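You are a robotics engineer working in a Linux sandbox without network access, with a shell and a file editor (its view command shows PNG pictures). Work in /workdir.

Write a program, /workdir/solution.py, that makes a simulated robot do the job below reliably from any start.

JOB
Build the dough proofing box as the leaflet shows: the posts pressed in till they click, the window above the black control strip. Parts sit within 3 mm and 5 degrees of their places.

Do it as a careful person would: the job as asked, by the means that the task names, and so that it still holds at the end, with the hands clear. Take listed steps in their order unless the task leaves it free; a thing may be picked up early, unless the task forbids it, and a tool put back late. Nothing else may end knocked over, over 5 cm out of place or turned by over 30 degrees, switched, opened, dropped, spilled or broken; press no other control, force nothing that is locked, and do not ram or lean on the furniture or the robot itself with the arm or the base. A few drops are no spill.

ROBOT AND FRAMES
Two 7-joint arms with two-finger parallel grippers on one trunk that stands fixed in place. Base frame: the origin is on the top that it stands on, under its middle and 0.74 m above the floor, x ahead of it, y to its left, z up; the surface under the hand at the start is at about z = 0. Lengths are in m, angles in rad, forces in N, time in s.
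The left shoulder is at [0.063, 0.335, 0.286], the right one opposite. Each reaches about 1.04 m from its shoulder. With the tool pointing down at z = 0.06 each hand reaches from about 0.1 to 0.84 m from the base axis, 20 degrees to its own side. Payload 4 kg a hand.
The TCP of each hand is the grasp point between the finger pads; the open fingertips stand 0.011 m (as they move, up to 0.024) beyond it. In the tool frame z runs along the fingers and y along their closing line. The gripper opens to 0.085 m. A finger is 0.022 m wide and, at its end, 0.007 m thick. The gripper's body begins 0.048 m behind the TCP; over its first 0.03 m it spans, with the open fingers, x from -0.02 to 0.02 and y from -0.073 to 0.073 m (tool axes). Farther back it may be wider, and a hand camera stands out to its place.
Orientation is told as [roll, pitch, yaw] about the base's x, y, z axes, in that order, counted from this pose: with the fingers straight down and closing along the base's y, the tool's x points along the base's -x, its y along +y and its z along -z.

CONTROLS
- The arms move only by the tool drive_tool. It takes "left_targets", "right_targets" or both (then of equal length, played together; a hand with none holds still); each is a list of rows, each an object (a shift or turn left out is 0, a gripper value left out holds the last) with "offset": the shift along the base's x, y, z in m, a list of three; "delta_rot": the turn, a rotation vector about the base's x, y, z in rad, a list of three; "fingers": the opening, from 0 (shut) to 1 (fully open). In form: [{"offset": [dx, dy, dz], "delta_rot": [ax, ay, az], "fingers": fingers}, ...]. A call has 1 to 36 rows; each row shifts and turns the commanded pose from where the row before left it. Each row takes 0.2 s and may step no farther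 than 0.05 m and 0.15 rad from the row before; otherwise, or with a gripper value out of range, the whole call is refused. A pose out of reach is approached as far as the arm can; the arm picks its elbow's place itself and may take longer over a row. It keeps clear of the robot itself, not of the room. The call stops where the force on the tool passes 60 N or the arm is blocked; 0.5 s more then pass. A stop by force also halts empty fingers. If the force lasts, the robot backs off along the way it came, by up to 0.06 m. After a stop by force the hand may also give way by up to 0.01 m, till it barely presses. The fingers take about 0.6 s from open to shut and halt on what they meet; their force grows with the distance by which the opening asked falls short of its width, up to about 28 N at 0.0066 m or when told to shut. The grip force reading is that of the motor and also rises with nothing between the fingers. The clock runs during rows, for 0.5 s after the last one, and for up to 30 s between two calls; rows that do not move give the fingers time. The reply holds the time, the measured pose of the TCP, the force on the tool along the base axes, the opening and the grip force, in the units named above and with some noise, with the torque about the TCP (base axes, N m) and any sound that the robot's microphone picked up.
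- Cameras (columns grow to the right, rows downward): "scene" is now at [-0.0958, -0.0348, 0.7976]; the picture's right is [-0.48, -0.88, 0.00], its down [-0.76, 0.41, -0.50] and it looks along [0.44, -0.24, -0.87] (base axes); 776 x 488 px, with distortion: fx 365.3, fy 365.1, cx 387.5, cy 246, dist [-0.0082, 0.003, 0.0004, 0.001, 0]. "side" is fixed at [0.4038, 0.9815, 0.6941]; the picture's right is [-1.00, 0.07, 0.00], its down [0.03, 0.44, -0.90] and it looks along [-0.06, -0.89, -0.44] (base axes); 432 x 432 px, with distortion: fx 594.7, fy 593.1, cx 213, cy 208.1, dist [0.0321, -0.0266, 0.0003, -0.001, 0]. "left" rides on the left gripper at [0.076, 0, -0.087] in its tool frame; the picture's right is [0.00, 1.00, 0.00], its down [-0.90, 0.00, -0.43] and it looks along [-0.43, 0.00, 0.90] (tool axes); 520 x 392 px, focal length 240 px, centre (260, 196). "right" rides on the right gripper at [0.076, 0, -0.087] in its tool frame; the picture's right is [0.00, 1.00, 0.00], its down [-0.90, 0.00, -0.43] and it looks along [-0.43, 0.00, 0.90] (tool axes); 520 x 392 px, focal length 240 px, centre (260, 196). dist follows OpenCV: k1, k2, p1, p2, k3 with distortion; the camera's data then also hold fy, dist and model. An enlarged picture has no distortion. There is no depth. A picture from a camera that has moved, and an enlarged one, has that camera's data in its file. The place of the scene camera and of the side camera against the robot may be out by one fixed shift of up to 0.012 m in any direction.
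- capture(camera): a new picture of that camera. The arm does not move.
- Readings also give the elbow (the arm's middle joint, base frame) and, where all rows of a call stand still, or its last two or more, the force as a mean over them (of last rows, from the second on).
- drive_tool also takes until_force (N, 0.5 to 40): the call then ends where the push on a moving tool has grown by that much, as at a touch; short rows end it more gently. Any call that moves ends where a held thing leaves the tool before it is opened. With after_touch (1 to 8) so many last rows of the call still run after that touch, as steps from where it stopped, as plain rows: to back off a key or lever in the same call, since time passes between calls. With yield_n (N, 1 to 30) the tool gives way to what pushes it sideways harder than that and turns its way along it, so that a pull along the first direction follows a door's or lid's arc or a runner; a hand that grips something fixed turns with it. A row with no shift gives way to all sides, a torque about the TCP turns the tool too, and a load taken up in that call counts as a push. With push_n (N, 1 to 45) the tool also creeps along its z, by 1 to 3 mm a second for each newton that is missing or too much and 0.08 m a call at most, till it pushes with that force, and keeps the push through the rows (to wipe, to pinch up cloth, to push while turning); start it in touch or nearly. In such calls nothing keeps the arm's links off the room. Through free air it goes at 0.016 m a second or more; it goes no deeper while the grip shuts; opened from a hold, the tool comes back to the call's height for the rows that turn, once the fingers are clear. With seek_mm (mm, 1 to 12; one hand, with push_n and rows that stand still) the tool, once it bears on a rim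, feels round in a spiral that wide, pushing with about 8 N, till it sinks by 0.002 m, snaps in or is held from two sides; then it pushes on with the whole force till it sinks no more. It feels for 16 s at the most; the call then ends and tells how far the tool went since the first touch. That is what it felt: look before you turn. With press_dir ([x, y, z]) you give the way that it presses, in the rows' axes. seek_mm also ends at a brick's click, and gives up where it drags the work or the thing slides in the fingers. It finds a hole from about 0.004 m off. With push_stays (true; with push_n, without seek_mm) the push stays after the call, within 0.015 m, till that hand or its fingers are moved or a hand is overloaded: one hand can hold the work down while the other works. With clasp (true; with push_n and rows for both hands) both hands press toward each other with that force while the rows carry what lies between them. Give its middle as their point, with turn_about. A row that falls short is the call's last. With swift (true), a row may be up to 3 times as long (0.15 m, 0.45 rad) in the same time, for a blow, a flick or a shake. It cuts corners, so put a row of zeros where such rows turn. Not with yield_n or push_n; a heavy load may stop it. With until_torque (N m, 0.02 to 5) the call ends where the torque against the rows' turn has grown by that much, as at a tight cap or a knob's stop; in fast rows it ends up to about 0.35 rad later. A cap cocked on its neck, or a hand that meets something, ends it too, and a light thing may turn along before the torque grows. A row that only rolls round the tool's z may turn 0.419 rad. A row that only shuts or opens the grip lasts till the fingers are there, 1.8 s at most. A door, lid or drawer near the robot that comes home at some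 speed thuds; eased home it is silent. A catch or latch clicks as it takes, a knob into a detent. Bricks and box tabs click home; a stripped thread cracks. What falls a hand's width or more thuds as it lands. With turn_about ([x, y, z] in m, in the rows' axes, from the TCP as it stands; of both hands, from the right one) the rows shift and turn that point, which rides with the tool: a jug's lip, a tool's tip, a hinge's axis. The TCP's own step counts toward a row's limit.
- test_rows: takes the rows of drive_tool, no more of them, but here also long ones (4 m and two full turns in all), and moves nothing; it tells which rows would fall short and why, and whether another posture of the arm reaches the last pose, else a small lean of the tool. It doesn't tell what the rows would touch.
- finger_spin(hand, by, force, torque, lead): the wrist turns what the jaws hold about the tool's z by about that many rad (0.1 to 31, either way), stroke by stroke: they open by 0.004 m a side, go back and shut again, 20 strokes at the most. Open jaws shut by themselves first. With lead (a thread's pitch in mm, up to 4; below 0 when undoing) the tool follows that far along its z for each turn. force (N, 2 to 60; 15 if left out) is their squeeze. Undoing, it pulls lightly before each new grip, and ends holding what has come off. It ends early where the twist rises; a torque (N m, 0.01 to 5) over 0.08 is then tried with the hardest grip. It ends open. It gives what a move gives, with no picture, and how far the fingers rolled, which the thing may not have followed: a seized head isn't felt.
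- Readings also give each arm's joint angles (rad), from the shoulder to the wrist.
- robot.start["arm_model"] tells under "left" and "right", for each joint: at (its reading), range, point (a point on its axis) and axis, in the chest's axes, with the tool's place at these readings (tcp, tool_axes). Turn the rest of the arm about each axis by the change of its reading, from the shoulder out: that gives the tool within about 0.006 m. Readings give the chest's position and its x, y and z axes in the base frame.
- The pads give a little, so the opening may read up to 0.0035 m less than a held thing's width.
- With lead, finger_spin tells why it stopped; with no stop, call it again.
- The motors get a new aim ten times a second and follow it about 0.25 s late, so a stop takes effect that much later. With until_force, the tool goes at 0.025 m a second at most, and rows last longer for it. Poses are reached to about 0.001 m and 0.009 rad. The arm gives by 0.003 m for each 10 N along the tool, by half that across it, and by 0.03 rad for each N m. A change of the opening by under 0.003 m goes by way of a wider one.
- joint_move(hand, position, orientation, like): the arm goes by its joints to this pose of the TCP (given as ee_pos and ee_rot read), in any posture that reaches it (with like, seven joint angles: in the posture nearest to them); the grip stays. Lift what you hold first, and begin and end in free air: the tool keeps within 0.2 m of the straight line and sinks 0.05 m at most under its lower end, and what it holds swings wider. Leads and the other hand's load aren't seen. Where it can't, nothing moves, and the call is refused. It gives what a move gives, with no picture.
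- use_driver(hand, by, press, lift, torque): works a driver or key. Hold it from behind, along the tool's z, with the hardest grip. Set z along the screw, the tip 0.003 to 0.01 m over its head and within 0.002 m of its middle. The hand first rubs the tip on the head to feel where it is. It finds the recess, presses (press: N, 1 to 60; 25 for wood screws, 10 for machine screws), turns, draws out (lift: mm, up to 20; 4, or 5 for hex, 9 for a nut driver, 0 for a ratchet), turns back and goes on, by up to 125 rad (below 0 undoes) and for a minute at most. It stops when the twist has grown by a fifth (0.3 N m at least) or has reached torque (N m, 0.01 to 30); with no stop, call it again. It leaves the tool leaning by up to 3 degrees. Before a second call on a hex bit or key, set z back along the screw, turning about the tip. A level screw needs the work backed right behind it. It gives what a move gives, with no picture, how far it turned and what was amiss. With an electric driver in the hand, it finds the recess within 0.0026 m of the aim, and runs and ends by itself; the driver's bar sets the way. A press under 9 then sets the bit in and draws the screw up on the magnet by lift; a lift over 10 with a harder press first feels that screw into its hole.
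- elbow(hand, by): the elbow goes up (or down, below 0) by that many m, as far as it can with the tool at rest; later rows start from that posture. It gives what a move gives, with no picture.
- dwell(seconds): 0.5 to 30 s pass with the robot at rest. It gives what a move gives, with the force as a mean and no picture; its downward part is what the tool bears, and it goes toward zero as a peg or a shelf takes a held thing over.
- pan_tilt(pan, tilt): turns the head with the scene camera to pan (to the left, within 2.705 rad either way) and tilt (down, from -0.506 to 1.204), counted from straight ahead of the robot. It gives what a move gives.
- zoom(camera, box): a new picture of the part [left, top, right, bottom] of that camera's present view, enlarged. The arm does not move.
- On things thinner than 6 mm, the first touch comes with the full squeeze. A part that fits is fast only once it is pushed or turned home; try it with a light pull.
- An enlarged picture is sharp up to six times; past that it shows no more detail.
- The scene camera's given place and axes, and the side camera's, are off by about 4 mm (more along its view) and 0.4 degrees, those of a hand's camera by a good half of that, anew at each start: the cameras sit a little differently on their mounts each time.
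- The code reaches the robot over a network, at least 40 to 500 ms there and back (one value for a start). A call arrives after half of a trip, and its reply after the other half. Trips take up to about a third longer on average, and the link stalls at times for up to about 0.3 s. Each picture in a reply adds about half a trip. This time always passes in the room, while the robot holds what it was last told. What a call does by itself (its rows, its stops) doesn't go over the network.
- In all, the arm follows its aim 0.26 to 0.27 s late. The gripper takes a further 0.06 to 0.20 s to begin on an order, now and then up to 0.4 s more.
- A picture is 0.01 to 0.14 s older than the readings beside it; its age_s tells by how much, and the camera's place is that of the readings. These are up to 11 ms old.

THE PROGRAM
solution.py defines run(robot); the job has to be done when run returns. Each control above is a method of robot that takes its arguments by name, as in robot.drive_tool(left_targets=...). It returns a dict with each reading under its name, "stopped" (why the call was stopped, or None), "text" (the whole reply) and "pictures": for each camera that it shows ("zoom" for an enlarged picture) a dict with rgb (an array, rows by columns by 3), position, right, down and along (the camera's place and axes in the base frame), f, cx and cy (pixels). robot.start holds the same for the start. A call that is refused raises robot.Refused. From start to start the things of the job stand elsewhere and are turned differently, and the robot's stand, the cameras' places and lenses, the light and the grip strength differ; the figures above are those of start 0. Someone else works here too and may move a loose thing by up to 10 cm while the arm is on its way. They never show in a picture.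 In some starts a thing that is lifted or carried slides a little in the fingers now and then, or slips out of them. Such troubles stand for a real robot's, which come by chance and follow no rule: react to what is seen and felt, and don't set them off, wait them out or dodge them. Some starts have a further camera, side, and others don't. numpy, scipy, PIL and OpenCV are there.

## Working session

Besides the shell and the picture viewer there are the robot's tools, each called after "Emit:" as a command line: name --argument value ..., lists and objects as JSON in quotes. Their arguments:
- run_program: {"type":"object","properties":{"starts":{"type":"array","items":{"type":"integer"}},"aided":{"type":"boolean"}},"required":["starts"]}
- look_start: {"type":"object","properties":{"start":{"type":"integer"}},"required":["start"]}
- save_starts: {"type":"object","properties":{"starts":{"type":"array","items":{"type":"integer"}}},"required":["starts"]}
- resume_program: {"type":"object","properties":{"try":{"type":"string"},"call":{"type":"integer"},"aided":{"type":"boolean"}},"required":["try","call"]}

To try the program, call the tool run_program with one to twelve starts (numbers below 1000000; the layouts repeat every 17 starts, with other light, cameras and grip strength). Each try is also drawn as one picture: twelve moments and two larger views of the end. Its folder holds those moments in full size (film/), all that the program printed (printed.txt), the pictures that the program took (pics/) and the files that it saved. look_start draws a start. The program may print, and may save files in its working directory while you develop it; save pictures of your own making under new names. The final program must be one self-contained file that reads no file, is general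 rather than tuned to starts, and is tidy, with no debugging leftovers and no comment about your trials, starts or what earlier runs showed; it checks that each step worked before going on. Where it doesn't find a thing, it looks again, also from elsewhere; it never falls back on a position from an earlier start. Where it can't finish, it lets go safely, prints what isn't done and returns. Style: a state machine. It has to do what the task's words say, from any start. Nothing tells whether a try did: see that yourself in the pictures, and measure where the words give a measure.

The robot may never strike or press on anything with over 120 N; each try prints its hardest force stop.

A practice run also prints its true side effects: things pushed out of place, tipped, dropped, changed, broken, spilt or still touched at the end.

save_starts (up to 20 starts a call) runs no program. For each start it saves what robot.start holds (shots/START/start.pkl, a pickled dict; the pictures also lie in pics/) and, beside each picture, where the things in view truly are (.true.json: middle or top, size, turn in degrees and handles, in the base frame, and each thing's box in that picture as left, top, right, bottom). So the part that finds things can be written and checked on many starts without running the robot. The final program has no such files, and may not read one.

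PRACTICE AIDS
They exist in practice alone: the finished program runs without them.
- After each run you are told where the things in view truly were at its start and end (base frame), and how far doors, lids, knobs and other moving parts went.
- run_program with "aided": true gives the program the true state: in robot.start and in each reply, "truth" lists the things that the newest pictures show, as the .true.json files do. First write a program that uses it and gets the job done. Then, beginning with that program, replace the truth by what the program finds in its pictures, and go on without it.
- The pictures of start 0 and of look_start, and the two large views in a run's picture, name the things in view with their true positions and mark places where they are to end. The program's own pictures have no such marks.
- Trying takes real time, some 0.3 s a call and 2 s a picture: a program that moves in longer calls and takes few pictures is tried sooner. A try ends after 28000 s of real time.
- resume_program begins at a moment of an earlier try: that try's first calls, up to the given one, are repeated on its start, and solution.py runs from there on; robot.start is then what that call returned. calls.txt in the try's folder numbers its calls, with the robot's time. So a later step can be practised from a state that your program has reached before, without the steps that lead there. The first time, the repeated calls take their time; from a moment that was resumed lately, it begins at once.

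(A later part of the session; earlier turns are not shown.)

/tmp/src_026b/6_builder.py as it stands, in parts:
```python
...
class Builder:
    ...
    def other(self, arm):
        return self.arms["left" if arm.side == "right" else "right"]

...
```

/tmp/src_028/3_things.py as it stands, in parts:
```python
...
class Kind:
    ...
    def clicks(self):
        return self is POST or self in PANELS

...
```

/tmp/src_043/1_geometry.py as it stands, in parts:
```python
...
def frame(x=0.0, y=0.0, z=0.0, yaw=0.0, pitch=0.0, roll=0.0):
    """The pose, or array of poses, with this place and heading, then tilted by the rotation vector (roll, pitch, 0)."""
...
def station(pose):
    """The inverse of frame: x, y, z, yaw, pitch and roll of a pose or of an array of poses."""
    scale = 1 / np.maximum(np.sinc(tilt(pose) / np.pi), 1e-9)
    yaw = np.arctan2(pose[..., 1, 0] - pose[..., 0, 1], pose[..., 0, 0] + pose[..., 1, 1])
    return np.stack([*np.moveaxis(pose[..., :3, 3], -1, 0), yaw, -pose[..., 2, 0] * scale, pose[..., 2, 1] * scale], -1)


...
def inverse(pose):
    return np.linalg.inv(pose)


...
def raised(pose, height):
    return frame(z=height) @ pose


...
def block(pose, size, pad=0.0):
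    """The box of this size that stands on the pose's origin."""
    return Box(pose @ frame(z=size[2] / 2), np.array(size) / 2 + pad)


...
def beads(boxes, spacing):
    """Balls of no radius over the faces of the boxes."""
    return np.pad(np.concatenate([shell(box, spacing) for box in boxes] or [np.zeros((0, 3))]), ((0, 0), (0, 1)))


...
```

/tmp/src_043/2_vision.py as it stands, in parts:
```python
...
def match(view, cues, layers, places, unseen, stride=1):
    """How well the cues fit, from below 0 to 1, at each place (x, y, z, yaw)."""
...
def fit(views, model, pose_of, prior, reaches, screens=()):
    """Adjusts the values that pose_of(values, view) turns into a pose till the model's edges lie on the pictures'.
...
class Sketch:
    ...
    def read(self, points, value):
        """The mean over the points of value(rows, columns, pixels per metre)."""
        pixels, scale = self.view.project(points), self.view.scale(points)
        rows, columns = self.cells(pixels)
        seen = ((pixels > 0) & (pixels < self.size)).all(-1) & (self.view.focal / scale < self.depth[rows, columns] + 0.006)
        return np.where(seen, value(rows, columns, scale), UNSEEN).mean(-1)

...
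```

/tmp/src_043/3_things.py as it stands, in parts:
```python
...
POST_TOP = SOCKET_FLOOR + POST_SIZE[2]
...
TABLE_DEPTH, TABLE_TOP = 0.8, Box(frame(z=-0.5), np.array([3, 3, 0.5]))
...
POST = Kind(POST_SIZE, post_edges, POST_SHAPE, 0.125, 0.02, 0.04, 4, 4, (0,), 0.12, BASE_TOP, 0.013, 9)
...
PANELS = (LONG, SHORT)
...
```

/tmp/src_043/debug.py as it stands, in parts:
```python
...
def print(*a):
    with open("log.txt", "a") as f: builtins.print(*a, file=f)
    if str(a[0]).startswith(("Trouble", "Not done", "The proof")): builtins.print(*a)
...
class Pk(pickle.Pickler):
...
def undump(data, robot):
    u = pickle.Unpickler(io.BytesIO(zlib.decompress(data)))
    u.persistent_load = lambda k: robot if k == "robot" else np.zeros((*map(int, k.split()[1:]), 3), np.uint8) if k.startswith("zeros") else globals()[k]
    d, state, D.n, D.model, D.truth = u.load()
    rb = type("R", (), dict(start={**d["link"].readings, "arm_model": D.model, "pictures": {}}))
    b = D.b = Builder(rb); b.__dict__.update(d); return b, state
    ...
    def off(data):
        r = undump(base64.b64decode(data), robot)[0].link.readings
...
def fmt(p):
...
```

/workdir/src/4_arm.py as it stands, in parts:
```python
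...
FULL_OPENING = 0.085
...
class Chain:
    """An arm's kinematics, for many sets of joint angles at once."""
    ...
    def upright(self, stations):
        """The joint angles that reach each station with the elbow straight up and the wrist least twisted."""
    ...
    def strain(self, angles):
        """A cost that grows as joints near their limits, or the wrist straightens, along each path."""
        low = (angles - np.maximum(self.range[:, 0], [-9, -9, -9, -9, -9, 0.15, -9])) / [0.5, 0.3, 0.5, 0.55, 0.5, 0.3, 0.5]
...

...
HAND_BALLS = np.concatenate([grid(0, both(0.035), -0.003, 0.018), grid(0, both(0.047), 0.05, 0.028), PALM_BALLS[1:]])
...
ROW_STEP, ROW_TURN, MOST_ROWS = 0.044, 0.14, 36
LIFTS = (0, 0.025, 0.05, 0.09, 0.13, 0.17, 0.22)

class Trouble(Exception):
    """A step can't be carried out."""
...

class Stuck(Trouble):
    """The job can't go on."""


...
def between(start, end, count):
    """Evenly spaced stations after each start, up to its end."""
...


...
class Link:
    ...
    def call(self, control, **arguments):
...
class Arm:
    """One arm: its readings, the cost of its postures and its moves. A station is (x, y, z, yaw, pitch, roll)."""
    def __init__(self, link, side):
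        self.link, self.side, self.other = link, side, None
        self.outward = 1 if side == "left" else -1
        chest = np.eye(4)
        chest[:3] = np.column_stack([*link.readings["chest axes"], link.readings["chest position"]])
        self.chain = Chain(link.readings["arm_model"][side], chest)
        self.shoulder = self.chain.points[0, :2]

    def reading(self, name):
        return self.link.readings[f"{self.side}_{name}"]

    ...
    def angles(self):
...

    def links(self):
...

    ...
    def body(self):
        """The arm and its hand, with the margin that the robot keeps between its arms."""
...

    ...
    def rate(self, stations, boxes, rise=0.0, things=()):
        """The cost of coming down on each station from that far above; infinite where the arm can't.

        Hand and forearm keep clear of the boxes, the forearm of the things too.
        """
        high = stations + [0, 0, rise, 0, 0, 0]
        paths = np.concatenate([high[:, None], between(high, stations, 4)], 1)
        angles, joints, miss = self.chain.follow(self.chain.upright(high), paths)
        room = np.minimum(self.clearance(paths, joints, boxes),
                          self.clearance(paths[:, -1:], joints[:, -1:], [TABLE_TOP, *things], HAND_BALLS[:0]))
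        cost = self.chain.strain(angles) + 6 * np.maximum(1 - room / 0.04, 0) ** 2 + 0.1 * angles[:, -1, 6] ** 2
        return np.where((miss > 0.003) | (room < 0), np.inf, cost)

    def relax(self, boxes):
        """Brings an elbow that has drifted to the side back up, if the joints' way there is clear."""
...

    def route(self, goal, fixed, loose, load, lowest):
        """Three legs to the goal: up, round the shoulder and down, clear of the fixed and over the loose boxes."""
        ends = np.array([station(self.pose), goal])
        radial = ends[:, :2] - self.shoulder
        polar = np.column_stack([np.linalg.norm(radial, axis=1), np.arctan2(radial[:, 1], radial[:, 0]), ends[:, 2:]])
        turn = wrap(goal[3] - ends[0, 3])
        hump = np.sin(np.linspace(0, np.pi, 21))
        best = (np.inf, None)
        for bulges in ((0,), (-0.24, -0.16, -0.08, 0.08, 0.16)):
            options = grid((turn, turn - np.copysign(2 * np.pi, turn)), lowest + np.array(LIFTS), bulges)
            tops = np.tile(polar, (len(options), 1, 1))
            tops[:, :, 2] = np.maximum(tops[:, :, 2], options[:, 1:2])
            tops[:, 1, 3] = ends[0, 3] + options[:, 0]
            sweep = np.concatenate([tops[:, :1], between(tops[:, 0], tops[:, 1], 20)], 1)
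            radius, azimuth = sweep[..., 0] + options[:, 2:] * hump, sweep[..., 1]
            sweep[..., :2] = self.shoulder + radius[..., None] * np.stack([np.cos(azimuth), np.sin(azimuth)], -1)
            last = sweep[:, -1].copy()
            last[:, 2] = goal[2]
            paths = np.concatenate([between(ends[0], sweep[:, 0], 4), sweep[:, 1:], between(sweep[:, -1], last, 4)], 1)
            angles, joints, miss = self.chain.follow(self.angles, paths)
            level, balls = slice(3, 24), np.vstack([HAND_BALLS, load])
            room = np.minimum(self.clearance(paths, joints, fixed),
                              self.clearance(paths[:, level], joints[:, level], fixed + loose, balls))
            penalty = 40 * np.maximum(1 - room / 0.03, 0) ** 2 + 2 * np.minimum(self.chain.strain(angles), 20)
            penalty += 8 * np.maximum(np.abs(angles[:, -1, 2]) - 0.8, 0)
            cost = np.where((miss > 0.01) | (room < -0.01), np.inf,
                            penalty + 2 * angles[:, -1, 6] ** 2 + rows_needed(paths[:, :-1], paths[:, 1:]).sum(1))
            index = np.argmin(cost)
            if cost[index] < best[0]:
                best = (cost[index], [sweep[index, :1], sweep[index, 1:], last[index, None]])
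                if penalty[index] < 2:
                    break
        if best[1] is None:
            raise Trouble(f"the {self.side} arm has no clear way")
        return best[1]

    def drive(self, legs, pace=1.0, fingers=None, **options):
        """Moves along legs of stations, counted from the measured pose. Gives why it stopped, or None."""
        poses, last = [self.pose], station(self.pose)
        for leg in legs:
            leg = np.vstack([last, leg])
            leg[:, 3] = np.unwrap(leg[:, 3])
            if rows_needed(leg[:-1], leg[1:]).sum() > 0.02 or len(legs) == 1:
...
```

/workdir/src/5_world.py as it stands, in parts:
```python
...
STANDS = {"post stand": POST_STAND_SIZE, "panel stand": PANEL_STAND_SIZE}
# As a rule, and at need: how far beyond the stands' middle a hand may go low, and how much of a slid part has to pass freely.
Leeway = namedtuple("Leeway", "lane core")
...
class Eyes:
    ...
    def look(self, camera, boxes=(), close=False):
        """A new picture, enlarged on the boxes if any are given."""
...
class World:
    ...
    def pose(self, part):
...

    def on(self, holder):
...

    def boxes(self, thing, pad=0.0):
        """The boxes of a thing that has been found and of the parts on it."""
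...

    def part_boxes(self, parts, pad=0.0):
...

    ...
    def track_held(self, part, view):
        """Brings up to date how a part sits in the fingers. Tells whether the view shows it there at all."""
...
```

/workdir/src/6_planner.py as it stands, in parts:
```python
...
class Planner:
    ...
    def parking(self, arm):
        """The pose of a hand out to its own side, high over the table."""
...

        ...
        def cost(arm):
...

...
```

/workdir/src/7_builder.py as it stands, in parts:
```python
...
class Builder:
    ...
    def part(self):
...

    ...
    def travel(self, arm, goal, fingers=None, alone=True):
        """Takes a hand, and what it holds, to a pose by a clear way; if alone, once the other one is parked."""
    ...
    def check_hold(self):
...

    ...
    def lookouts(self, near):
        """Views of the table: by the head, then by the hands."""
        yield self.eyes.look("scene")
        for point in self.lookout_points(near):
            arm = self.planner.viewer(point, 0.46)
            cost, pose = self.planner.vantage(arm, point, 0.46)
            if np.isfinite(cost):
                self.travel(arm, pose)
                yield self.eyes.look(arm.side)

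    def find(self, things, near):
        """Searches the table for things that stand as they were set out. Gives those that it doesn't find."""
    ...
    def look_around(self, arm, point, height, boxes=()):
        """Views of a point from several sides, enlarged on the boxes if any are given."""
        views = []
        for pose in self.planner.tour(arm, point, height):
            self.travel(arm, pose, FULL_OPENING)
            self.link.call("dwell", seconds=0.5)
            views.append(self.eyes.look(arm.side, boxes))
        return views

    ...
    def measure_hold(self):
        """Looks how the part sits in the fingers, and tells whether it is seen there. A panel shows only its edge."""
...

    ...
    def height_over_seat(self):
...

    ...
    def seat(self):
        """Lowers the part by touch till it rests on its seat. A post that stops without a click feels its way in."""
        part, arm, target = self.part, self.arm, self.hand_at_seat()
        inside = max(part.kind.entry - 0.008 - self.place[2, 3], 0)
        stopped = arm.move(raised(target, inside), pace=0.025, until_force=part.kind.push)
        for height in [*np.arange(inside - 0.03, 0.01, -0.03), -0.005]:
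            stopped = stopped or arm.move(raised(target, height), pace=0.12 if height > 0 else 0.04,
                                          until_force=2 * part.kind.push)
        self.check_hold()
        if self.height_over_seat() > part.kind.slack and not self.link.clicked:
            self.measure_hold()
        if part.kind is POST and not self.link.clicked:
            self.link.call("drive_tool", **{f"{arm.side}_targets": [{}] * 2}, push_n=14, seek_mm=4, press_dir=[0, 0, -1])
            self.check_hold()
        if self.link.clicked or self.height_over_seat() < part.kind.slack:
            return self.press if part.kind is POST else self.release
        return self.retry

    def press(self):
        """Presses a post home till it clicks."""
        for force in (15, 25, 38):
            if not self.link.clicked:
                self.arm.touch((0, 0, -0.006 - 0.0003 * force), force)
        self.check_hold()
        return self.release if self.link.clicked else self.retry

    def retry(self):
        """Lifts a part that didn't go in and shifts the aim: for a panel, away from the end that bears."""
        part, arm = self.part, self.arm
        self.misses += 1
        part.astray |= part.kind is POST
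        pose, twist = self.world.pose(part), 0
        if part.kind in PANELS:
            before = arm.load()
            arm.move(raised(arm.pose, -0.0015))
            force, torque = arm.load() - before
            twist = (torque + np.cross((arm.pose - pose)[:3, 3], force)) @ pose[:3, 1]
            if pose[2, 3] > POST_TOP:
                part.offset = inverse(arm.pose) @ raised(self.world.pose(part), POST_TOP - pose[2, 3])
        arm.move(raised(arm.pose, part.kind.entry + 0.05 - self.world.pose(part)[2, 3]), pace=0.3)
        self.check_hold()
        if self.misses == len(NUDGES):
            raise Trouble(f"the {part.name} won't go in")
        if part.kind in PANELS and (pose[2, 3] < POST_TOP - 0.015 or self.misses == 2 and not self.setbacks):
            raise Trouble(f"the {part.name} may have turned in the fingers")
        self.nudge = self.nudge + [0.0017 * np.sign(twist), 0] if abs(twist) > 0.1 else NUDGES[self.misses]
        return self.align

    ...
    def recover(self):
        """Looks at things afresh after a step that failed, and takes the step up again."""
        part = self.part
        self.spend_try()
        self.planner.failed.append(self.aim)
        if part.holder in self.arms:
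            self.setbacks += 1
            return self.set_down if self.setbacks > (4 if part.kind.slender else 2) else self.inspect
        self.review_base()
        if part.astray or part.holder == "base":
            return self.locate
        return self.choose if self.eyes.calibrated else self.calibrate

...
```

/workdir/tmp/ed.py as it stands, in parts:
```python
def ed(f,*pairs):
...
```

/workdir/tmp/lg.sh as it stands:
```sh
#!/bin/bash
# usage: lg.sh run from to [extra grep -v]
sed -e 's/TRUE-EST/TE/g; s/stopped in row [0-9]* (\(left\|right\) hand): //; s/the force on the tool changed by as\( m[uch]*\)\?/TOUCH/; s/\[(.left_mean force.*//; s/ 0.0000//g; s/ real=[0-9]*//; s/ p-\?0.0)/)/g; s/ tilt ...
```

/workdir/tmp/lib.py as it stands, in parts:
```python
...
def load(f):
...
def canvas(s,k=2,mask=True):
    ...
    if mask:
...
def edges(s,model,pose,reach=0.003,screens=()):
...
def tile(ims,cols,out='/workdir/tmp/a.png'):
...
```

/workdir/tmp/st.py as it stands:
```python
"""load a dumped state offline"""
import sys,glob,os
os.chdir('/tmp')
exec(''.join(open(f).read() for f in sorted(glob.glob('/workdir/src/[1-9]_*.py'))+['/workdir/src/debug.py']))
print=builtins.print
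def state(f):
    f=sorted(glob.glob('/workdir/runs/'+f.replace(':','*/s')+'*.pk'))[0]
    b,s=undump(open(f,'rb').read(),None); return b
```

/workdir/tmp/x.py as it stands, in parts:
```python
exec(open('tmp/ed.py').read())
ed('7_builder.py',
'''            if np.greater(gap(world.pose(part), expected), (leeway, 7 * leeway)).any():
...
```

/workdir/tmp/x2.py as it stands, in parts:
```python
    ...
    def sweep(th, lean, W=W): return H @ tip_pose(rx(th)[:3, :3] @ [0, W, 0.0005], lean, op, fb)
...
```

```bash
cd /workdir; bash tmp/lg.sh 042_start1011 108 137 | head -40; ls runs/042_start1011/v1[23]*
```

```text
 #109 r (0.3256 0.0268 0.1503 y82.2 p0.3) F [0.5, -0.1, 0.0] T [0.01, 0.01, -0.02] op 0.0203 
 #110 r (0.3255 0.0273 0.1392 y82.2 p0.7) F [0.0, -3.7, 11.6] T [-0.07, -0.05, 0.03] op 0.0203 [('heard', 'snap')]
 over seat 0.7 True
#110 t=202 PRESS post 1
 over seat 0.7 True
 #111 r (0.3255 0.0272 0.1392 y82.2 p0.7) F [-0.2, -0.2, 0.4] T [0.02, -0.01, 0.0] op 0.0402 
 #113 measure base 1.00/150 w1.00 [ 0.1 0.6 -0.3 0.2] 
 #113 find base 0.025 0.73 (0.2222 -0.0289 y-8.0)
 #113 measure base 1.00/156 w1.00 [-0.7 -0.6 -0.3 0.1] 
 placed post 1 fit 1.00/156 [-0.7 -0.6 -0.3 0.1]
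 plan Fetch right cost 0.11 reach(0.0000 0.1250 y180.0) grip(0.0000 0.1250 y180.0) 
#113 t=206 APPROACH post 2
 #115 measure post stand 0.98/90 w0.85 [-0.5 0.2 0. -0.5] 
 #115 find post stand 0.025 0.80 (0.4436 0.2217 y-96.8)
 #115 measure post stand 0.98/90 w0.85 [-1.3 -0.9 0. 24.5] 
 #117 measure post stand 0.99/81 w0.67 [ 1.3 -0.2 -0.1 -0.5] 
 #117 find post stand 0.025 0.71 (0.4418 0.2202 y-96.8)
 #117 measure post stand 0.99/82 w0.75 [-1.7 0.4 -0.1 24.4] 
 #119 r (0.4405 0.1938 0.1329 y84.7 p-0.1) F [-0.9, 0.0, -0.4] T [0.01, 0.01, 0.0] op 0.0402 
 #123 r (0.4398 0.1945 0.1330 y84.8 p-0.1) F [-0.8, 0.7, 0.6] T [-0.01, 0.01, 0.01] op 0.0199 
#123 t=218 LIFT post 2
#124 t=220 CARRY post 2
 seat (0.0950 -0.0700 0.0140 y-90.0) hand (0.3054 -0.1118 0.2237 y82.0 p-0.2)
#125 t=225 ALIGN post 2
 #126 measure base 1.00/119 w1.00 [ 0.1 -0.4 -0.1 0.6] 
 #127 hold 0.96 nominal fit p-0.7
 #129 r (0.3066 -0.1107 0.1771 y82.0 p-0.6) F [-0.1, -0.1, -1.0] T [-0.02, -0.01, 0.01] op 0.0199 
 #133 r (0.3056 -0.1110 0.1633 y81.7 p-1.1) F [-0.2, 0.1, -0.9] T [0.02, 0.03, 0.0] op 0.0199 
 #134 r (0.3064 -0.1104 0.1587 y81.8 p-0.9) F [-0.1, -1.4, 1.5] T [-0.03, 0.02, -0.02] op 0.0199 TOUCH 
 over seat 7.7 False
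#134 t=240 PRESS post 2
 #135 r (0.3066 -0.1111 0.1587 y81.7 p-0.9) F [0.8, -1.8, 0.9] T [-0.07, 0.07, 0.03] op 0.0199 TOUCH 
 #136 r (0.3071 -0.1104 0.1587 y81.7 p-0.9) F [-0.2, 0.0, 1.7] T [-0.02, -0.02, -0.01] op 0.0199 TOUCH 
 #137 r (0.3083 -0.1095 0.1585 y81.9 p-1.1) F [0.2, -1.3, 2.5] T [0.0, 0.01, 0.0] op 0.0199 TOUCH 
 over seat 7.5 False
#137 t=246 RETRY post 2
 nudge [0. 0.] aim error [-2.2732 1.392 ]
runs/042_start1011/v126_post2_align_right.pkl
runs/042_start1011/v127_post2_align_right.pkl
runs/042_start1011/v139_post2_align_right.pkl
```

```bash
cd /workdir; cat tmp/hp2.py; cat tmp/lib.py; sed -n '/^def post_edges/,/^def panel_edges/p' src/3_things.py
```

```text
exec(open('/workdir/tmp/lib.py').read())
from multiprocessing import Pool
def run(f):
    s=load(f); p=s.part; hand=s.b.arms[p.holder].pose; off=p.offset.copy(); out=[]
    T=[t for t in s.T if t['name']=='corner post']
    c=apply(hand@off,(0,0,0.0675)); t=min(T,key=lambda t:np.linalg.norm(c-t['centre'])) if T else None
    if t and np.linalg.norm(c-t['centre'])>0.04: t=None
    for astray in (False,True):
        p.offset=off.copy(); p.astray=astray; p.grip=None
        ok=s.w.track_held(p,s.v); ch=not np.allclose(p.offset,off)
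        e=(np.array(t['centre'])-apply(hand@p.offset,(0,0,0.0675)))@hand[:3,:3]*1e3 if t else np.full(3,np.nan)
        out.append((ch+(p.grip is not None),*p.offset[:3,3]*1e3,np.degrees(tilt(p.offset)),*e))
    return f,np.array(out,float),t and t['tilt']
if __name__=='__main__':
    R0=pickle.load(open('/workdir/tmp/hp.pk','rb'))
    fs=[r[0] for r in R0 if np.ptp(r[1][:,3])>3 or np.ptp(r[1][:,1])>3 or not r[1][:,0].all() or np.nanmax(np.abs(np.nan_to_num(r[1][4:,5:])))>3]
    for r in Pool(2).map(run,fs):
        a=r[1]
        if (a[:,0]!=1).any() or np.nanmax(np.abs(np.nan_to_num(a[:,5:])))>2.5 or '042' in r[0]: print(r[0][14:46],r[2],' | '.join('%s%.0f %.0f p%.0f e%.0f'%('X W'[int(x[0])],x[1],x[3],x[4],np.linalg.norm(x[5:])) for x in a))
import sys,pickle,time,glob,copy,os
exec(''.join(open(f).read() for f in sorted(glob.glob('/workdir/src/[1-9]_*.py'))))
np.set_printoptions(precision=3,suppress=True,linewidth=200)
NAMES = {"base": "proofer base", "pan": "water pan", "rack": "slatted rack", "lid": "proofer lid", "post stand": "post stand", "panel stand": "panel stand",
         "post": "corner post", "back panel": "long back panel", "side panel": "short side panel", "window": "clear window panel"}
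def fmt(p):
    s = station(p); return "(%.4f %.4f %.4f y%.1f p%.1f)" % (*s[:3], np.degrees(s[3]), np.degrees(s[4]))
def versus(T,name, pose, h):
    L = [t for t in T if t["name"] == NAMES[name.rstrip(" 1234")]]
    if not L: return ""
    c = apply(pose, (0, 0, h / 2)); t = min(L, key=lambda t: np.linalg.norm(c - t["centre"]))
    e = (np.array(t["centre"]) - c) @ pose[:3, :3] * 1e3
    return " T-E(%.1f %.1f %.1f y%.1f tilt%d)" % (*e, wrap(t["yaw"] - np.degrees(station(pose)[3]), 90), t["tilt"])
class S: pass
def load(f):
    if not os.path.exists(f): f=sorted(glob.glob('/workdir/runs/'+f.replace(':','*/v')+'*.pkl'))[0]
    d=pickle.load(open(f,'rb')); s=S(); s.d=d; s.f=f
    d['shot']['rgb']=cv2.imdecode(d['shot']['rgb'],1)
    rb=S(); rb.start={**d['readings'],'arm_model':d['model'],'pictures':{}}
    s.b=b=Builder(rb); w=s.w=b.world; w.where=d['where']; w.leaflets=d['leaflets']
    for p,(h,o) in zip(w.parts,d['parts']): p.holder,p.offset=h,o
    b.eyes.mounts[d['camera']]=d['mount']; s.v=b.eyes.view(d['camera'],d['shot'],d.get('close',False)); s.T=d['truth']
    s.part=([p for p in w.parts if p.name==d['part']] or [None])[0]
    if s.part: b.todo=w.parts[w.parts.index(s.part):]
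    return s
def canvas(s,k=2,mask=True):
    img=np.clip(s.v.rgb[:,:,::-1],0,255).astype('u1'); s.k=k
    img=cv2.resize(img,None,fx=k,fy=k,interpolation=cv2.INTER_CUBIC)
    if mask:
        c,_=cv2.findContours(cv2.resize(s.v.hidden,None,fx=k,fy=k,interpolation=cv2.INTER_NEAREST),cv2.RETR_LIST,cv2.CHAIN_APPROX_SIMPLE); cv2.drawContours(img,c,-1,(255,0,255),1)
    cv2.putText(img,'/'.join(s.f.split('/')[-2:])[:-4],(3,14),0,0.5,(0,0,255),1); s.img=img; return img
def dots(s,pix,col,r=1):
    for p in pix:
        if np.isfinite(p).all() and np.abs(p).max()<9999: cv2.circle(s.img,tuple(np.round((p*s.k-0.5)*16).astype(int)),int(r*16),col,-1,cv2.LINE_AA,4)
def edges(s,model,pose,reach=0.003,screens=()):
    E=Edges(*map(np.concatenate,zip(*model(apply(inverse(pose),s.v.eye)))))
    dots(s,s.v.project(apply(pose,E.point)),(0,255,0),0.8)
    if reach: dots(s,trace(s.v,model,pose,reach,screens)[1],(0,0,255),0.8)
def wire(s,b,col=(255,128,0)):
    P=s.v.project(apply(b.pose,grid(both(1),both(1),both(1))*b.half))*s.k
    for i in range(8):
        for k in(1,2,4):
            if not i&k: cv2.line(s.img,tuple(np.clip(P[i],-9999,9999).astype(int)),tuple(np.clip(P[i|k],-9999,9999).astype(int)),col,1)
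def tile(ims,cols,out='/workdir/tmp/a.png'):
    H=max(i.shape[0] for i in ims); W=max(i.shape[1] for i in ims); M=np.zeros(((len(ims)+cols-1)//cols*H,cols*W,3),np.uint8)
    for k,i in enumerate(ims): r,c=divmod(k,cols); M[r*H:r*H+i.shape[0],c*W:c*W+i.shape[1]]=i
    cv2.imwrite(out,M)
def tpose(s,name):
    L=[t for t in s.T if t['name']==NAMES[name]]
    return L and frame(*L[0]['centre'][:2],0,np.radians(L[0]['yaw']))
def post_edges(eye, buried=0.0):
    """A post's sides, and the corner blocks and the core at its top. Of one in a hand also the near face's two ends."""
    half, top, tint = POST_SIZE[0] / 2, POST_SIZE[2], (-1, 0, 0)
    edges = silhouette((-half, -half, buried), (half, half, top), eye, tint, spacing=0.004, keep=lambda out: out[2] == 0)
    for side in SIDES:
        along, up, spans = np.cross(side, (0, 0, 1)), np.array([0, 0, top]), []
        blocks = [(half * side + up, *span) for span in ((-0.009, -0.0055), (0.0055, 0.009))]
        core = [(POST_CORE * side + up, -0.003, 0.003)]
        if eye @ side < half:
            spans = [(*span, tint) for span in blocks + core * bool(eye @ side < -0.02)]
        elif eye @ side > 0.02 and not buried:
            spans = [(*span, (0, 0, 0)) for span in blocks + core] + [(0.0094 * side, -0.008, 0.008, tint)]
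            groove_end = half * side + [0, 0, POST_FOOT]
            edges.append(edge(groove_end - 0.002 * along, groove_end + 0.002 * along, (0, 0, 1), (1, 1, 1), spacing=0.0007))
        edges += [edge(middle + first * along, middle + last * along, side, change, spacing=0.001)
                  for middle, first, last, change in spans]
    return edges


def pan_edges(eye):
    """The pan's rounded rim: its outer edge, or its inner one where the eye sees the wall from outside."""
    straight = np.array([*(np.array(PAN_SIZE[:2]) / 2 - PAN_ROUNDING), 0])
    edges = []
    for angle in np.radians(np.arange(0, 360, 30)):
        side, along = np.round(frame(yaw=angle)[:3, :2].T, 6)
        middle = straight * np.sign(side) + PAN_ROUNDING * side + [0, 0, PAN_SIZE[2] - 0.0003]
        inner = (eye - middle) @ side > 0
        middle -= (0.0016 if inner else 0.0008) * side
        reach = along * (0.002 if along[:2].all() else np.abs(along) @ straight)
        edges.append(edge(middle - reach, middle + reach, side, (0, -inner.astype(int), 0), spacing=0.003))
    return edges


def lid_edges(eye):
    high = np.array([LID_SIZE[0] / 2, LID_SIZE[1] / 2, LID_TOP])
    return silhouette((-high[0], -high[1], LID_PLUG), high, eye, BLUE, 0.004)


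def panel_edges(length):
```

```bash
cd /workdir; cat > tmp/q2.py <<'E'
exec(open('/workdir/tmp/lib.py').read())
ims=[]
for f in ('042_start1011:127','045_start119:205','045_start119:212'):
    s=load(f); p=s.part; hand=s.b.arms[p.holder].pose; off=p.offset.copy()
    canvas(s,1.3)
    edges(s,p.kind.edges,hand@off,0)
    for r in np.arange(0.02,-0.03,-0.004):
        start=frame(z=r)@hand
        R=fit([s.v],p.kind.edges,lambda v,_:start@frame(*v)@off,(0.001,0.0003,0.002,0.005,0.005,0.005),(0.003,0.0015,0.0008))
        print('%.0f:%.1f %.2f/%.2f'%(r*1e3,(R.pose[2,3]-(hand@off)[2,3])*1e3,R.support,R.weakest),end=' | ')
    ok=s.w.track_held(p,s.v); print('\n',f,ok,off[:3,3]*1e3,p.offset[:3,3]*1e3)
    ims.append(s.img)
tile(ims,3)
E
python3 tmp/q2.py
```

```text
20:18.2 0.61/0.51 | 16:15.3 0.67/0.56 | 12:12.5 0.75/0.56 | 8:7.1 0.57/0.28 | 4:1.2 0.61/0.61 | 0:-0.5 0.81/0.66 | -4:-0.9 0.83/0.70 | -8:-6.9 0.71/0.46 | -12:-12.0 0.84/0.72 | -16:-16.2 0.52/0.05 | -20:-21.8 0.43/0.15 | -24:-25.5 0.55/0.19 | -28:-26.3 0.57/0.19 | 
 042_start1011:127 True [  -0.326    0.    -125.   ] [   0.101    0.361 -125.883]
20:20.0 0.71/0.46 | 16:18.2 0.69/0.49 | 12:11.6 0.56/0.13 | 8:7.0 0.70/0.59 | 4:0.9 0.94/0.87 | 0:0.5 0.94/0.87 | -4:0.2 0.94/0.87 | -8:-9.2 0.66/0.28 | -12:-9.9 0.63/0.23 | -16:-17.2 0.62/0.20 | -20:-19.4 0.61/0.17 | -24:-23.7 0.62/0.21 | -28:-27.1 0.57/0.14 | 
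 045_start119:205 True [   0.134    0.    -125.401] [   0.247    0.108 -125.233]
20:21.1 0.67/0.43 | 16:18.0 0.65/0.38 | 12:11.7 0.53/0.21 | 8:8.5 0.57/0.28 | 4:2.0 0.62/0.36 | 0:0.0 0.71/0.59 | -4:-5.2 0.60/0.41 | -8:-9.6 0.76/0.74 | -12:-10.2 0.74/0.70 | -16:-12.6 0.66/0.53 | -20:-18.1 0.59/0.42 | -24:-23.9 0.59/0.49 | -28:-26.3 0.56/0.40 | 
 045_start119:212 True [   0.247    0.108 -125.233] [  -0.198    0.208 -134.855]
```

View /workdir/tmp/a.png

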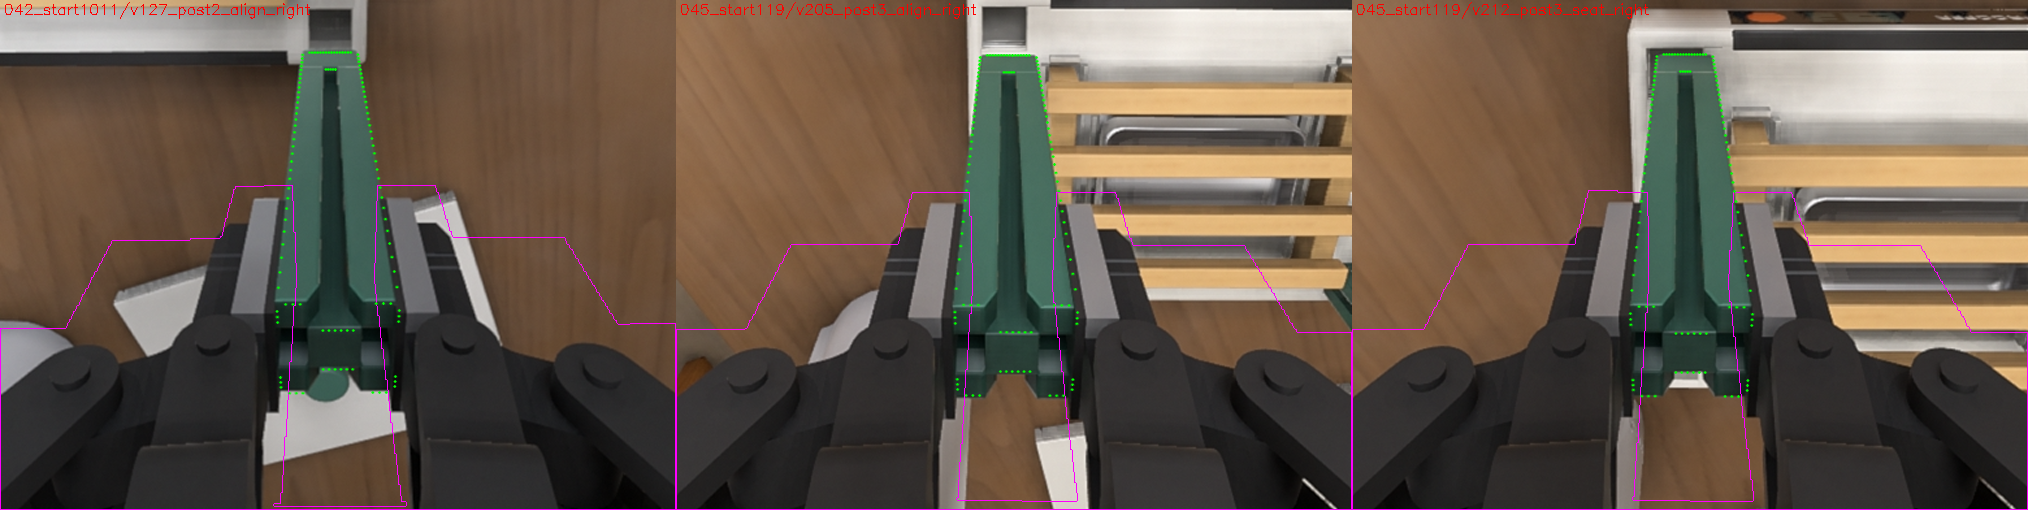

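```bash
cd /workdir; cat > tmp/q3.py <<'E'
exec(open('/workdir/tmp/st.py').read())
def diag(b,arm,goal):
    w=b.world
    held = w.on(arm.side)
    load = beads([block(part.offset, part.kind.size) for part in held], 0.03) + [0, 0, 0, 0.01]
    lowest = 0.065 - (load[:, :3] @ goal[2, :3]).min() if held else 0.2
    fixed = w.room() + arm.links()[:1] + arm.other.body() + w.part_boxes(w.on(arm.other.side))
    loose = w.loose() + [TABLE_TOP]
    names=['wall','wall','mast0','mast1']+['leaf']*len(w.leaflets)+['owncol']+['other%d'%i for i in range(8)]
    oc=Arm.clearance; of=Chain.follow; log=[]
    def fol(self,*a,**k):
        r=of(self,*a,**k); log.append(('miss',r[2])); return r
    def cl(self,paths,joints,boxes,balls=HAND_BALLS):
        log.append(('room',np.array([oc(self,paths,joints,[x],balls) for x in boxes]))); return oc(self,paths,joints,boxes,balls)
    Arm.clearance=cl; Chain.follow=fol
    try: r=arm.route(station(goal),fixed,loose,load,lowest); print(' OK', [fmt(frame(*l[-1])) for l in r])
    except Trouble as e:
        print(' FAIL')
        for k in range(0,len(log),3):
            miss,r1,r2=[x[1] for x in log[k:k+3]]
            room=np.minimum(r1.min(0),r2.min(0)); o=np.argsort(miss*3-np.minimum(room,0))[:5]
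            for i in o: print('   opt',i,'miss %.3f'%miss[i],names[r1[:,i].argmin()],'%.3f'%r1[:,i].min(),r2[:,i].argmin(),'%.3f'%r2[:,i].min())
    Arm.clearance=oc; Chain.follow=of
if __name__=='__main__':
  for f in ('045_start106:436_recover','045_start133:415_recover','045_start133:050_recover','044_start91:0*_recover'):
    try: b=state(f)
    except Exception as e: print(f,e); continue
    arm,goal=b.aim; print(f,arm.side,fmt(arm.pose),arm.angles,'->',fmt(goal),'other',fmt(arm.other.pose), arm.chain.upright(station(goal)[None])[0])
    diag(b,arm,goal); print(' park'); diag(b,arm,b.planner.parking(arm))
E
python3 tmp/q3.py
```

```text
045_start106:436_recover right (-0.0978 -0.1283 0.2386 y89.8 p-28.5) [ 2.69  -0.208 -0.089  2.414  0.611  0.841 -1.606] -> (0.2783 -0.3446 0.3330 y90.0 p0.0) other (0.1525 0.6574 0.3594 y74.3 p0.1) [-0.0727 -0.2176  0.      1.9614  0.      1.3978  1.643 ]
 FAIL
   opt 0 miss 0.005 mast1 -0.015 28 -0.017
   opt 1 miss 0.005 mast1 -0.015 28 -0.017
   opt 2 miss 0.009 mast1 -0.014 3 -0.014
   opt 3 miss 0.020 mast1 -0.010 3 -0.010
   opt 4 miss 0.027 mast1 -0.009 3 -0.009
   opt 23 miss 0.000 mast1 -0.044 3 -0.044
   opt 18 miss 0.000 mast1 -0.044 3 -0.044
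   opt 13 miss 0.000 mast1 -0.044 3 -0.044
   opt 3 miss 0.000 mast1 -0.044 3 -0.044
   opt 8 miss 0.000 mast1 -0.044 3 -0.044
 park
 FAIL
   opt 3 miss 0.000 mast1 -0.019 3 -0.019
   opt 2 miss 0.000 mast1 -0.019 3 -0.019
   opt 1 miss 0.000 mast1 -0.019 3 -0.019
   opt 0 miss 0.000 mast1 -0.019 3 -0.019
   opt 4 miss 0.002 mast1 -0.019 3 -0.019
   opt 33 miss 0.000 mast1 -0.036 3 -0.036
   opt 28 miss 0.000 mast1 -0.036 3 -0.036
   opt 23 miss 0.000 mast1 -0.038 3 -0.038
   opt 18 miss 0.000 mast1 -0.042 3 -0.042
   opt 13 miss 0.001 mast1 -0.042 3 -0.042
045_start133:415_recover right (0.1501 -0.0951 0.2628 y135.0 p0.2) [ 0.771 -0.073 -0.398  2.073 -0.028  1.138  1.201] -> (-0.0109 -0.1883 0.2470 y45.0 p-14.3) other (0.1484 0.6570 0.3597 y74.4 p0.5) [ 2.5222 -0.3119  0.      2.3415  0.2685  1.1676 -1.8499]
 FAIL
   opt 6 miss 0.000 wall -0.033 1 -0.026
   opt 5 miss 0.000 wall -0.041 1 -0.039
   opt 4 miss 0.000 wall -0.052 1 -0.051
   opt 3 miss 0.000 wall -0.067 1 -0.067
   opt 2 miss 0.000 wall -0.082 1 -0.082
   opt 32 miss 0.000 wall -0.030 1 -0.030
   opt 27 miss 0.000 wall -0.039 1 -0.039
   opt 22 miss 0.000 wall -0.045 1 -0.045
   opt 17 miss 0.000 wall -0.051 1 -0.051
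   opt 31 miss 0.000 wall -0.051 1 -0.051
 park
 OK ['(0.1501 -0.0951 0.2900 y135.0 p0.2)', '(0.3997 -0.3470 0.3600 y-2.9 p0.0)', '(0.3997 -0.3470 0.3600 y-2.9 p0.0)']
045_start133:050_recover left (0.1502 0.6583 0.3592 y74.6 p-0.0) [-1.222  0.065  0.094  1.625 -0.009  1.452  0.016] -> (0.2583 -0.3197 0.1420 y-10.1 p-0.0) other (0.4001 -0.3473 0.3614 y-3.3 p0.1) [ 1.2728  1.0617  0.      0.6342  0.0001  1.4456 -1.097 ]
 FAIL
   opt 0 miss 0.000 other4 -0.039 11 -0.039
   opt 1 miss 0.001 other4 -0.044 11 -0.044
   opt 2 miss 0.001 other5 -0.044 12 -0.044
   opt 4 miss 0.125 other5 -0.054 12 -0.054
   opt 3 miss 0.150 other5 -0.053 12 -0.053
   opt 0 miss 0.002 other4 -0.021 11 -0.021
   opt 5 miss 0.002 other5 -0.026 12 -0.026
   opt 1 miss 0.001 other4 -0.030 11 -0.030
   opt 6 miss 0.002 other5 -0.032 12 -0.032
   opt 10 miss 0.004 other5 -0.026 12 -0.026
 park
 OK ['(0.1502 0.6583 0.3592 y74.6 p-0.0)', '(0.1508 0.6576 0.3600 y74.5 p0.0)', '(0.1508 0.6576 0.3600 y74.5 p0.0)']
044_start91:0*_recover left (0.1515 0.6600 0.3615 y74.1 p0.4) [-1.218  0.073  0.096  1.606 -0.01   1.47   0.023] -> (0.2685 -0.4772 0.1456 y-65.4 p-25.8) other (0.3855 -0.4297 0.3605 y-17.2 p0.1) [ 1.3498  1.1745  0.      0.4719  0.1033  1.056  -0.2386]Traceback (most recent call last):
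  File "/workdir/tmp/q3.py", line 29, in <module>
    diag(b,arm,goal); print(' park'); diag(b,arm,b.planner.parking(arm))
    ~~~~^^^^^^^^^^^^
  File "/workdir/tmp/q3.py", line 8, in diag
    loose = w.loose() + [TABLE_TOP]
            ~~~~~~~^^
  File "<string>", line 1320, in loose
  File "<string>", line 1314, in unknown
AttributeError: 'World' object has no attribute 'leeway'
```

```bash
cd /workdir; cp -r src /tmp/src_045; cat > tmp/p1.py <<'E'
exec(open('/workdir/tmp/ed.py').read())
ed('4_arm.py',
'''class Stuck(Trouble):''','''class NoWay(Trouble):
    """An arm has no clear way to where it should go."""


class Stuck(Trouble):''',
'''        self.shoulder = self.chain.points[0, :2]
''','''        self.shoulder = self.chain.points[0, :2]
        self.ways = []      # the routes that it has taken
''',
'''        cost = self.chain.strain(angles) + 6 * np.maximum(1 - room / 0.04, 0) ** 2 + 0.1 * angles[:, -1, 6] ** 2
        return np.where((miss > 0.003) | (room < 0), np.inf, cost)
''','''        cost = self.chain.strain(angles) + 6 * np.maximum(1 - room / 0.04, 0) ** 2 + 0.1 * angles[:, -1, 6] ** 2
        past_mast = np.maximum(angles[:, -1, 0] - 1.7, 0)
        return np.where((miss > 0.003) | (room < 0), np.inf, cost + 8 * past_mast)
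''',
'''    def route(self, goal, fixed, loose, load, lowest):
        """Three legs to the goal: up, round the shoulder and down, clear of the fixed and over the loose boxes."""
''','''    def route(self, goal, fixed, loose, load=HAND_BALLS[:0], lowest=CRUISE):
        """Three legs to the goal, or None: up, round the shoulder and down, clear of the fixed and over the loose boxes."""
''',
'''                best = (cost[index], [sweep[index, :1], sweep[index, 1:], last[index, None]])
''','''                best = (cost[index], [paths[index, :4], sweep[index], paths[index, -5:]])
''',
'''            paths = np.concatenate([between(ends[0], sweep[:, 0], 4), sweep[:, 1:], between(sweep[:, -1], last, 4)], 1)
''','''            paths = np.concatenate([between(ends[0], sweep[:, 0], 4), sweep[:, 1:], between(sweep[:, -1], last, 4)], 1)
''',
'''        if best[1] is None:
            raise Trouble(f"the {self.side} arm has no clear way")
        return best[1]
''','''        return best[1]

    def back_out(self, goal, fixed, loose):
        """Goes back along the ways it came for as long as these boxes leave it no route to the goal."""
        while self.ways and not self.route(goal, fixed, loose):
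            if self.drive([leg[::-1] for leg in self.ways.pop()[::-1]], pace=0.5):
                break
''',
'''LIFTS = (0, 0.025''','''CRUISE = 0.2        # the least height at which an empty hand travels
LIFTS = (0, 0.025''')
ed('4_arm.py','[paths[index, :4], sweep[index], paths[index, -5:]]','[np.array([ends[0], sweep[index, 0]]), sweep[index], paths[index, -5:]]')
ed('7_builder.py',
'''        lowest = 0.065 - (load[:, :3] @ goal[2, :3]).min() if held else 0.2
        fixed = world.room() + arm.links()[:1] + arm.other.body() + world.part_boxes(world.on(arm.other.side))
        loose = world.loose() + [TABLE_TOP]
        if not held:
            arm.relax(fixed + loose)
        stopped = arm.drive(arm.route(station(goal), fixed, loose, load, lowest), pace=0.8 if held else 1.0, fingers=fingers)
''','''        lowest = 0.065 - (load[:, :3] @ goal[2, :3]).min() if held else CRUISE
        room, loose = world.room() + arm.links()[:1], world.loose() + [TABLE_TOP]
        fixed = room + arm.other.body() + world.part_boxes(world.on(arm.other.side))
        if not held:
            arm.relax(fixed + loose)
        legs = arm.route(station(goal), fixed, loose, load, lowest)
        if not legs and not held:
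            arm.back_out(station(self.planner.parking(arm)), room, loose)
            legs = arm.route(station(goal), fixed, loose)
        if not legs:
            raise NoWay(f"the {arm.side} arm has no clear way")
        arm.ways.append(legs)
        stopped = arm.drive(legs, pace=0.8 if held else 1.0, fingers=fingers)
''',
'''            if np.isfinite(cost):
                self.travel(arm, pose)
                yield self.eyes.look(arm.side)
''','''            if np.isfinite(cost):
                with contextlib.suppress(NoWay):
                    self.travel(arm, pose)
                    yield self.eyes.look(arm.side)
''',
'''            self.travel(arm, pose, FULL_OPENING)
            self.link.call("dwell", seconds=0.5)
            views.append(self.eyes.look(arm.side, boxes))
''','''            with contextlib.suppress(NoWay):
                self.travel(arm, pose, FULL_OPENING)
                self.link.call("dwell", seconds=0.5)
                views.append(self.eyes.look(arm.side, boxes))
''',
'''        if self.height_over_seat() > part.kind.slack and not self.link.clicked:
            self.measure_hold()
        if part.kind is POST and not self.link.clicked:
            self.link.call("drive_tool", **{f"{arm.side}_targets": [{}] * 2}, push_n=14, seek_mm=4, press_dir=[0, 0, -1])
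            self.check_hold()
''','''        if part.kind is POST and not self.link.clicked:
            self.link.call("drive_tool", **{f"{arm.side}_targets": [{}] * 2}, push_n=14, seek_mm=4, press_dir=[0, 0, -1])
            self.check_hold()
        elif part.kind is not POST and self.height_over_seat() > part.kind.slack:
            self.measure_hold()
''',
'''        """Presses a post home till it clicks."""
        for force in (15, 25, 38):
            if not self.link.clicked:
''','''        """Presses a post home till it clicks, unless the fingers slide down it."""
        for force in (15, 25, 38):
            if not self.link.clicked and self.height_over_seat() > -0.004:
''',
'''            if pose[2, 3] > POST_TOP:
                part.offset = inverse(arm.pose) @ raised(self.world.pose(part), POST_TOP - pose[2, 3])
''','''            if pose[2, 3] > POST_TOP:
                part.offset = inverse(arm.pose) @ raised(self.world.pose(part), POST_TOP - pose[2, 3])
        elif self.height_over_seat() < 0:
            part.offset = inverse(arm.pose) @ raised(pose, part.kind.entry - pose[2, 3])
''',
'''self.setbacks > (4 if part.kind.slender else 2)''','''self.setbacks > (4 if part.kind in PANELS else 2)''')
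ed('5_world.py',"# As a rule, and at need: how far beyond the stands' middle a hand may go low, and how much of a slid part has to pass freely.",
"# As a rule, then at need: how far beyond the stands a hand may go low, and how much of a slid part has to pass freely.")
E
python3 tmp/p1.py; grep -n "link.clicked" src/*.py; ./build.sh clean; python3 tmp/lint.py
```

```text
src/7_builder.py:367:        if part.kind is POST and not self.link.clicked:
src/7_builder.py:372:        if self.link.clicked or self.height_over_seat() < part.kind.slack:
src/7_builder.py:379:            if not self.link.clicked and self.height_over_seat() > -0.004:
src/7_builder.py:382:        return self.release if self.link.clicked else self.retry
src/7_builder.py:413:        part.holder, part.offset, self.home = "base", self.place, self.link.clicked
src/7_builder.py:443:        self.tries, self.fumbles, self.planner.failed, self.link.clicked = 0, 0, [], False
src/7_builder.py:470:                    if seat is None or part.kind is POST and not self.link.clicked:
src/debug.py:129:        if name in ("seat", "press") and self.part.holder in self.arms: print("    over seat %.1f" % (1e3 * self.height_over_seat()), self.link.clicked)
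2501 solution.py
once: []
long Counter({120: 24, 125: 6})
```

```bash
cd /workdir; python3 - <<'E'
import glob,re,numpy as np
H=[];G=[]
for f in sorted(glob.glob('runs/0[34][0-9]_*/log.txt')):
    if f<'runs/035': continue
    L=open(f).read().split('\n'); st=''
    for i,l in enumerate(L):
        m=re.match(r'#\d+ t=\d+ real=\d+ (\w+) (.*)',l)
        if m: st=m.group(1)
        m=re.match(r'\s+over seat (\S+) True',l)
        if m and 'snap' in L[i-1]: H.append((float(m.group(1)),st,f[5:-8],L[i-1][6:110]))
h=np.array([x[0] for x in H]); print(len(h),np.percentile(h,[0,1,5,50,95,100]), sum(x[1]=='PRESS' for x in H))
for x in sorted(H)[:10]: print(x)
for x in H:
    if x[1]=='PRESS': print('P',x)
E
grep -h -o "grasp_force[^,]*" -r runs/042*/printed.txt | head -3; cat > tmp/q4.py <<'E'
exec(open('/workdir/tmp/st.py').read())
import glob
out=[]
for d in sorted(glob.glob('/workdir/runs/04[2345]_*')):
    fs=sorted(glob.glob(d+'/s*_carry.pk'))
    if len(fs)<4: continue
    b,s=undump(open(fs[3],'rb').read(),None); out.append((b.arm.reading('grasp_force'),b.part.name,d[14:]))
print(sorted(out)[:6],sorted(out)[-3:])
E
python3 tmp/q4.py
```

```text
195 [-19.9    -6.276  -1.05    0.5     1.63   22.   ] 2
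(-19.9, 'PRESS', '041_start91', '#335 r (0.1352 -0.0699 0.1262 y-0.3 p-2.9) F [-0.6, 1.6, 0.2] T [0.04, 0.03, 0.07] op 0.0201 stopped in ')
(-15.3, 'SEAT', '044_start91', '#292 l (0.1606 -0.0693 0.1516 y179.6 p-60.6) F [0.2, 0.6, 0.1] T [0.01, 0.14, -0.03] op 0.0204 stopped i')
(-5.7, 'PRESS', '042_start1015', '#166 r (0.1144 -0.5148 0.1401 y-38.7 p8.7) F [2.6, -0.6, 0.4] T [0.0, 0.1, 0.0] op 0.0202 stopped in row')
(-5.6, 'SEAT', '043_start1015', '#267 r (0.1144 -0.5144 0.1391 y-38.6 p8.6) F [0.4, -0.6, 1.9] T [-0.01, -0.02, -0.01] op 0.0199 stopped ')
(-2.2, 'SEAT', '044_start115', '#285 l (0.3193 0.0201 0.1382 y-93.9 p0.2) F [1.2, 0.6, 1.4] T [0.01, 0.07, 0.04] op 0.02 stopped in row ')
(-2.0, 'SEAT', '042_start1011', "#252 r (0.1384 0.0529 0.0816 y171.8 p-46.1) F [2.6, -1.1, 7.8] T [0.02, 0.41, -0.09] op 0.0202  [('heard")
(-1.9, 'SEAT', '043_start92', '#191 l (0.2923 -0.0593 0.1381 y-26.8 p-0.7) F [-0.5, -0.3, -0.1] T [-0.03, 0.02, 0.01] op 0.0202 stopped')
(-1.7, 'SEAT', '042_start1014', "#193 l (0.2250 -0.3514 0.1402 y-61.9 p-8.2) F [-1.2, 2.4, 4.9] T [0.08, 0.04, 0.04] op 0.02  [('heard', ")
(-1.4, 'SEAT', '044_start118', "#209 l (0.1991 -0.1276 0.1391 y-74.1 p0.1) F [-2.5, 4.0, 7.1] T [0.06, -0.03, 0.01] op 0.0201  [('heard'")
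(-1.4, 'SEAT', '045_start118', "#137 r (0.3330 -0.0907 0.1392 y16.1 p0.2) F [-3.9, -0.2, 7.2] T [-0.08, -0.04, -0.09] op 0.0199  [('hear")
P (-19.9, 'PRESS', '041_start91', '#335 r (0.1352 -0.0699 0.1262 y-0.3 p-2.9) F [-0.6, 1.6, 0.2] T [0.04, 0.03, 0.07] op 0.0201 stopped in ')
P (-5.7, 'PRESS', '042_start1015', '#166 r (0.1144 -0.5148 0.1401 y-38.7 p8.7) F [2.6, -0.6, 0.4] T [0.0, 0.1, 0.0] op 0.0202 stopped in row')
[(20.1, 'post 1', '043_start92'), (20.4, 'post 1', '045_start131'), (20.9, 'post 2', '044_start107'), (21.2, 'post 1', '044_start106'), (21.5, 'rack', '044_start115'), (21.7, 'post 1', '045_start106')] [(42.5, 'post 2', '044_start118'), (43.7, 'post 2', '042_start1005'), (44.7, 'post 2', '042_start1010')]
```

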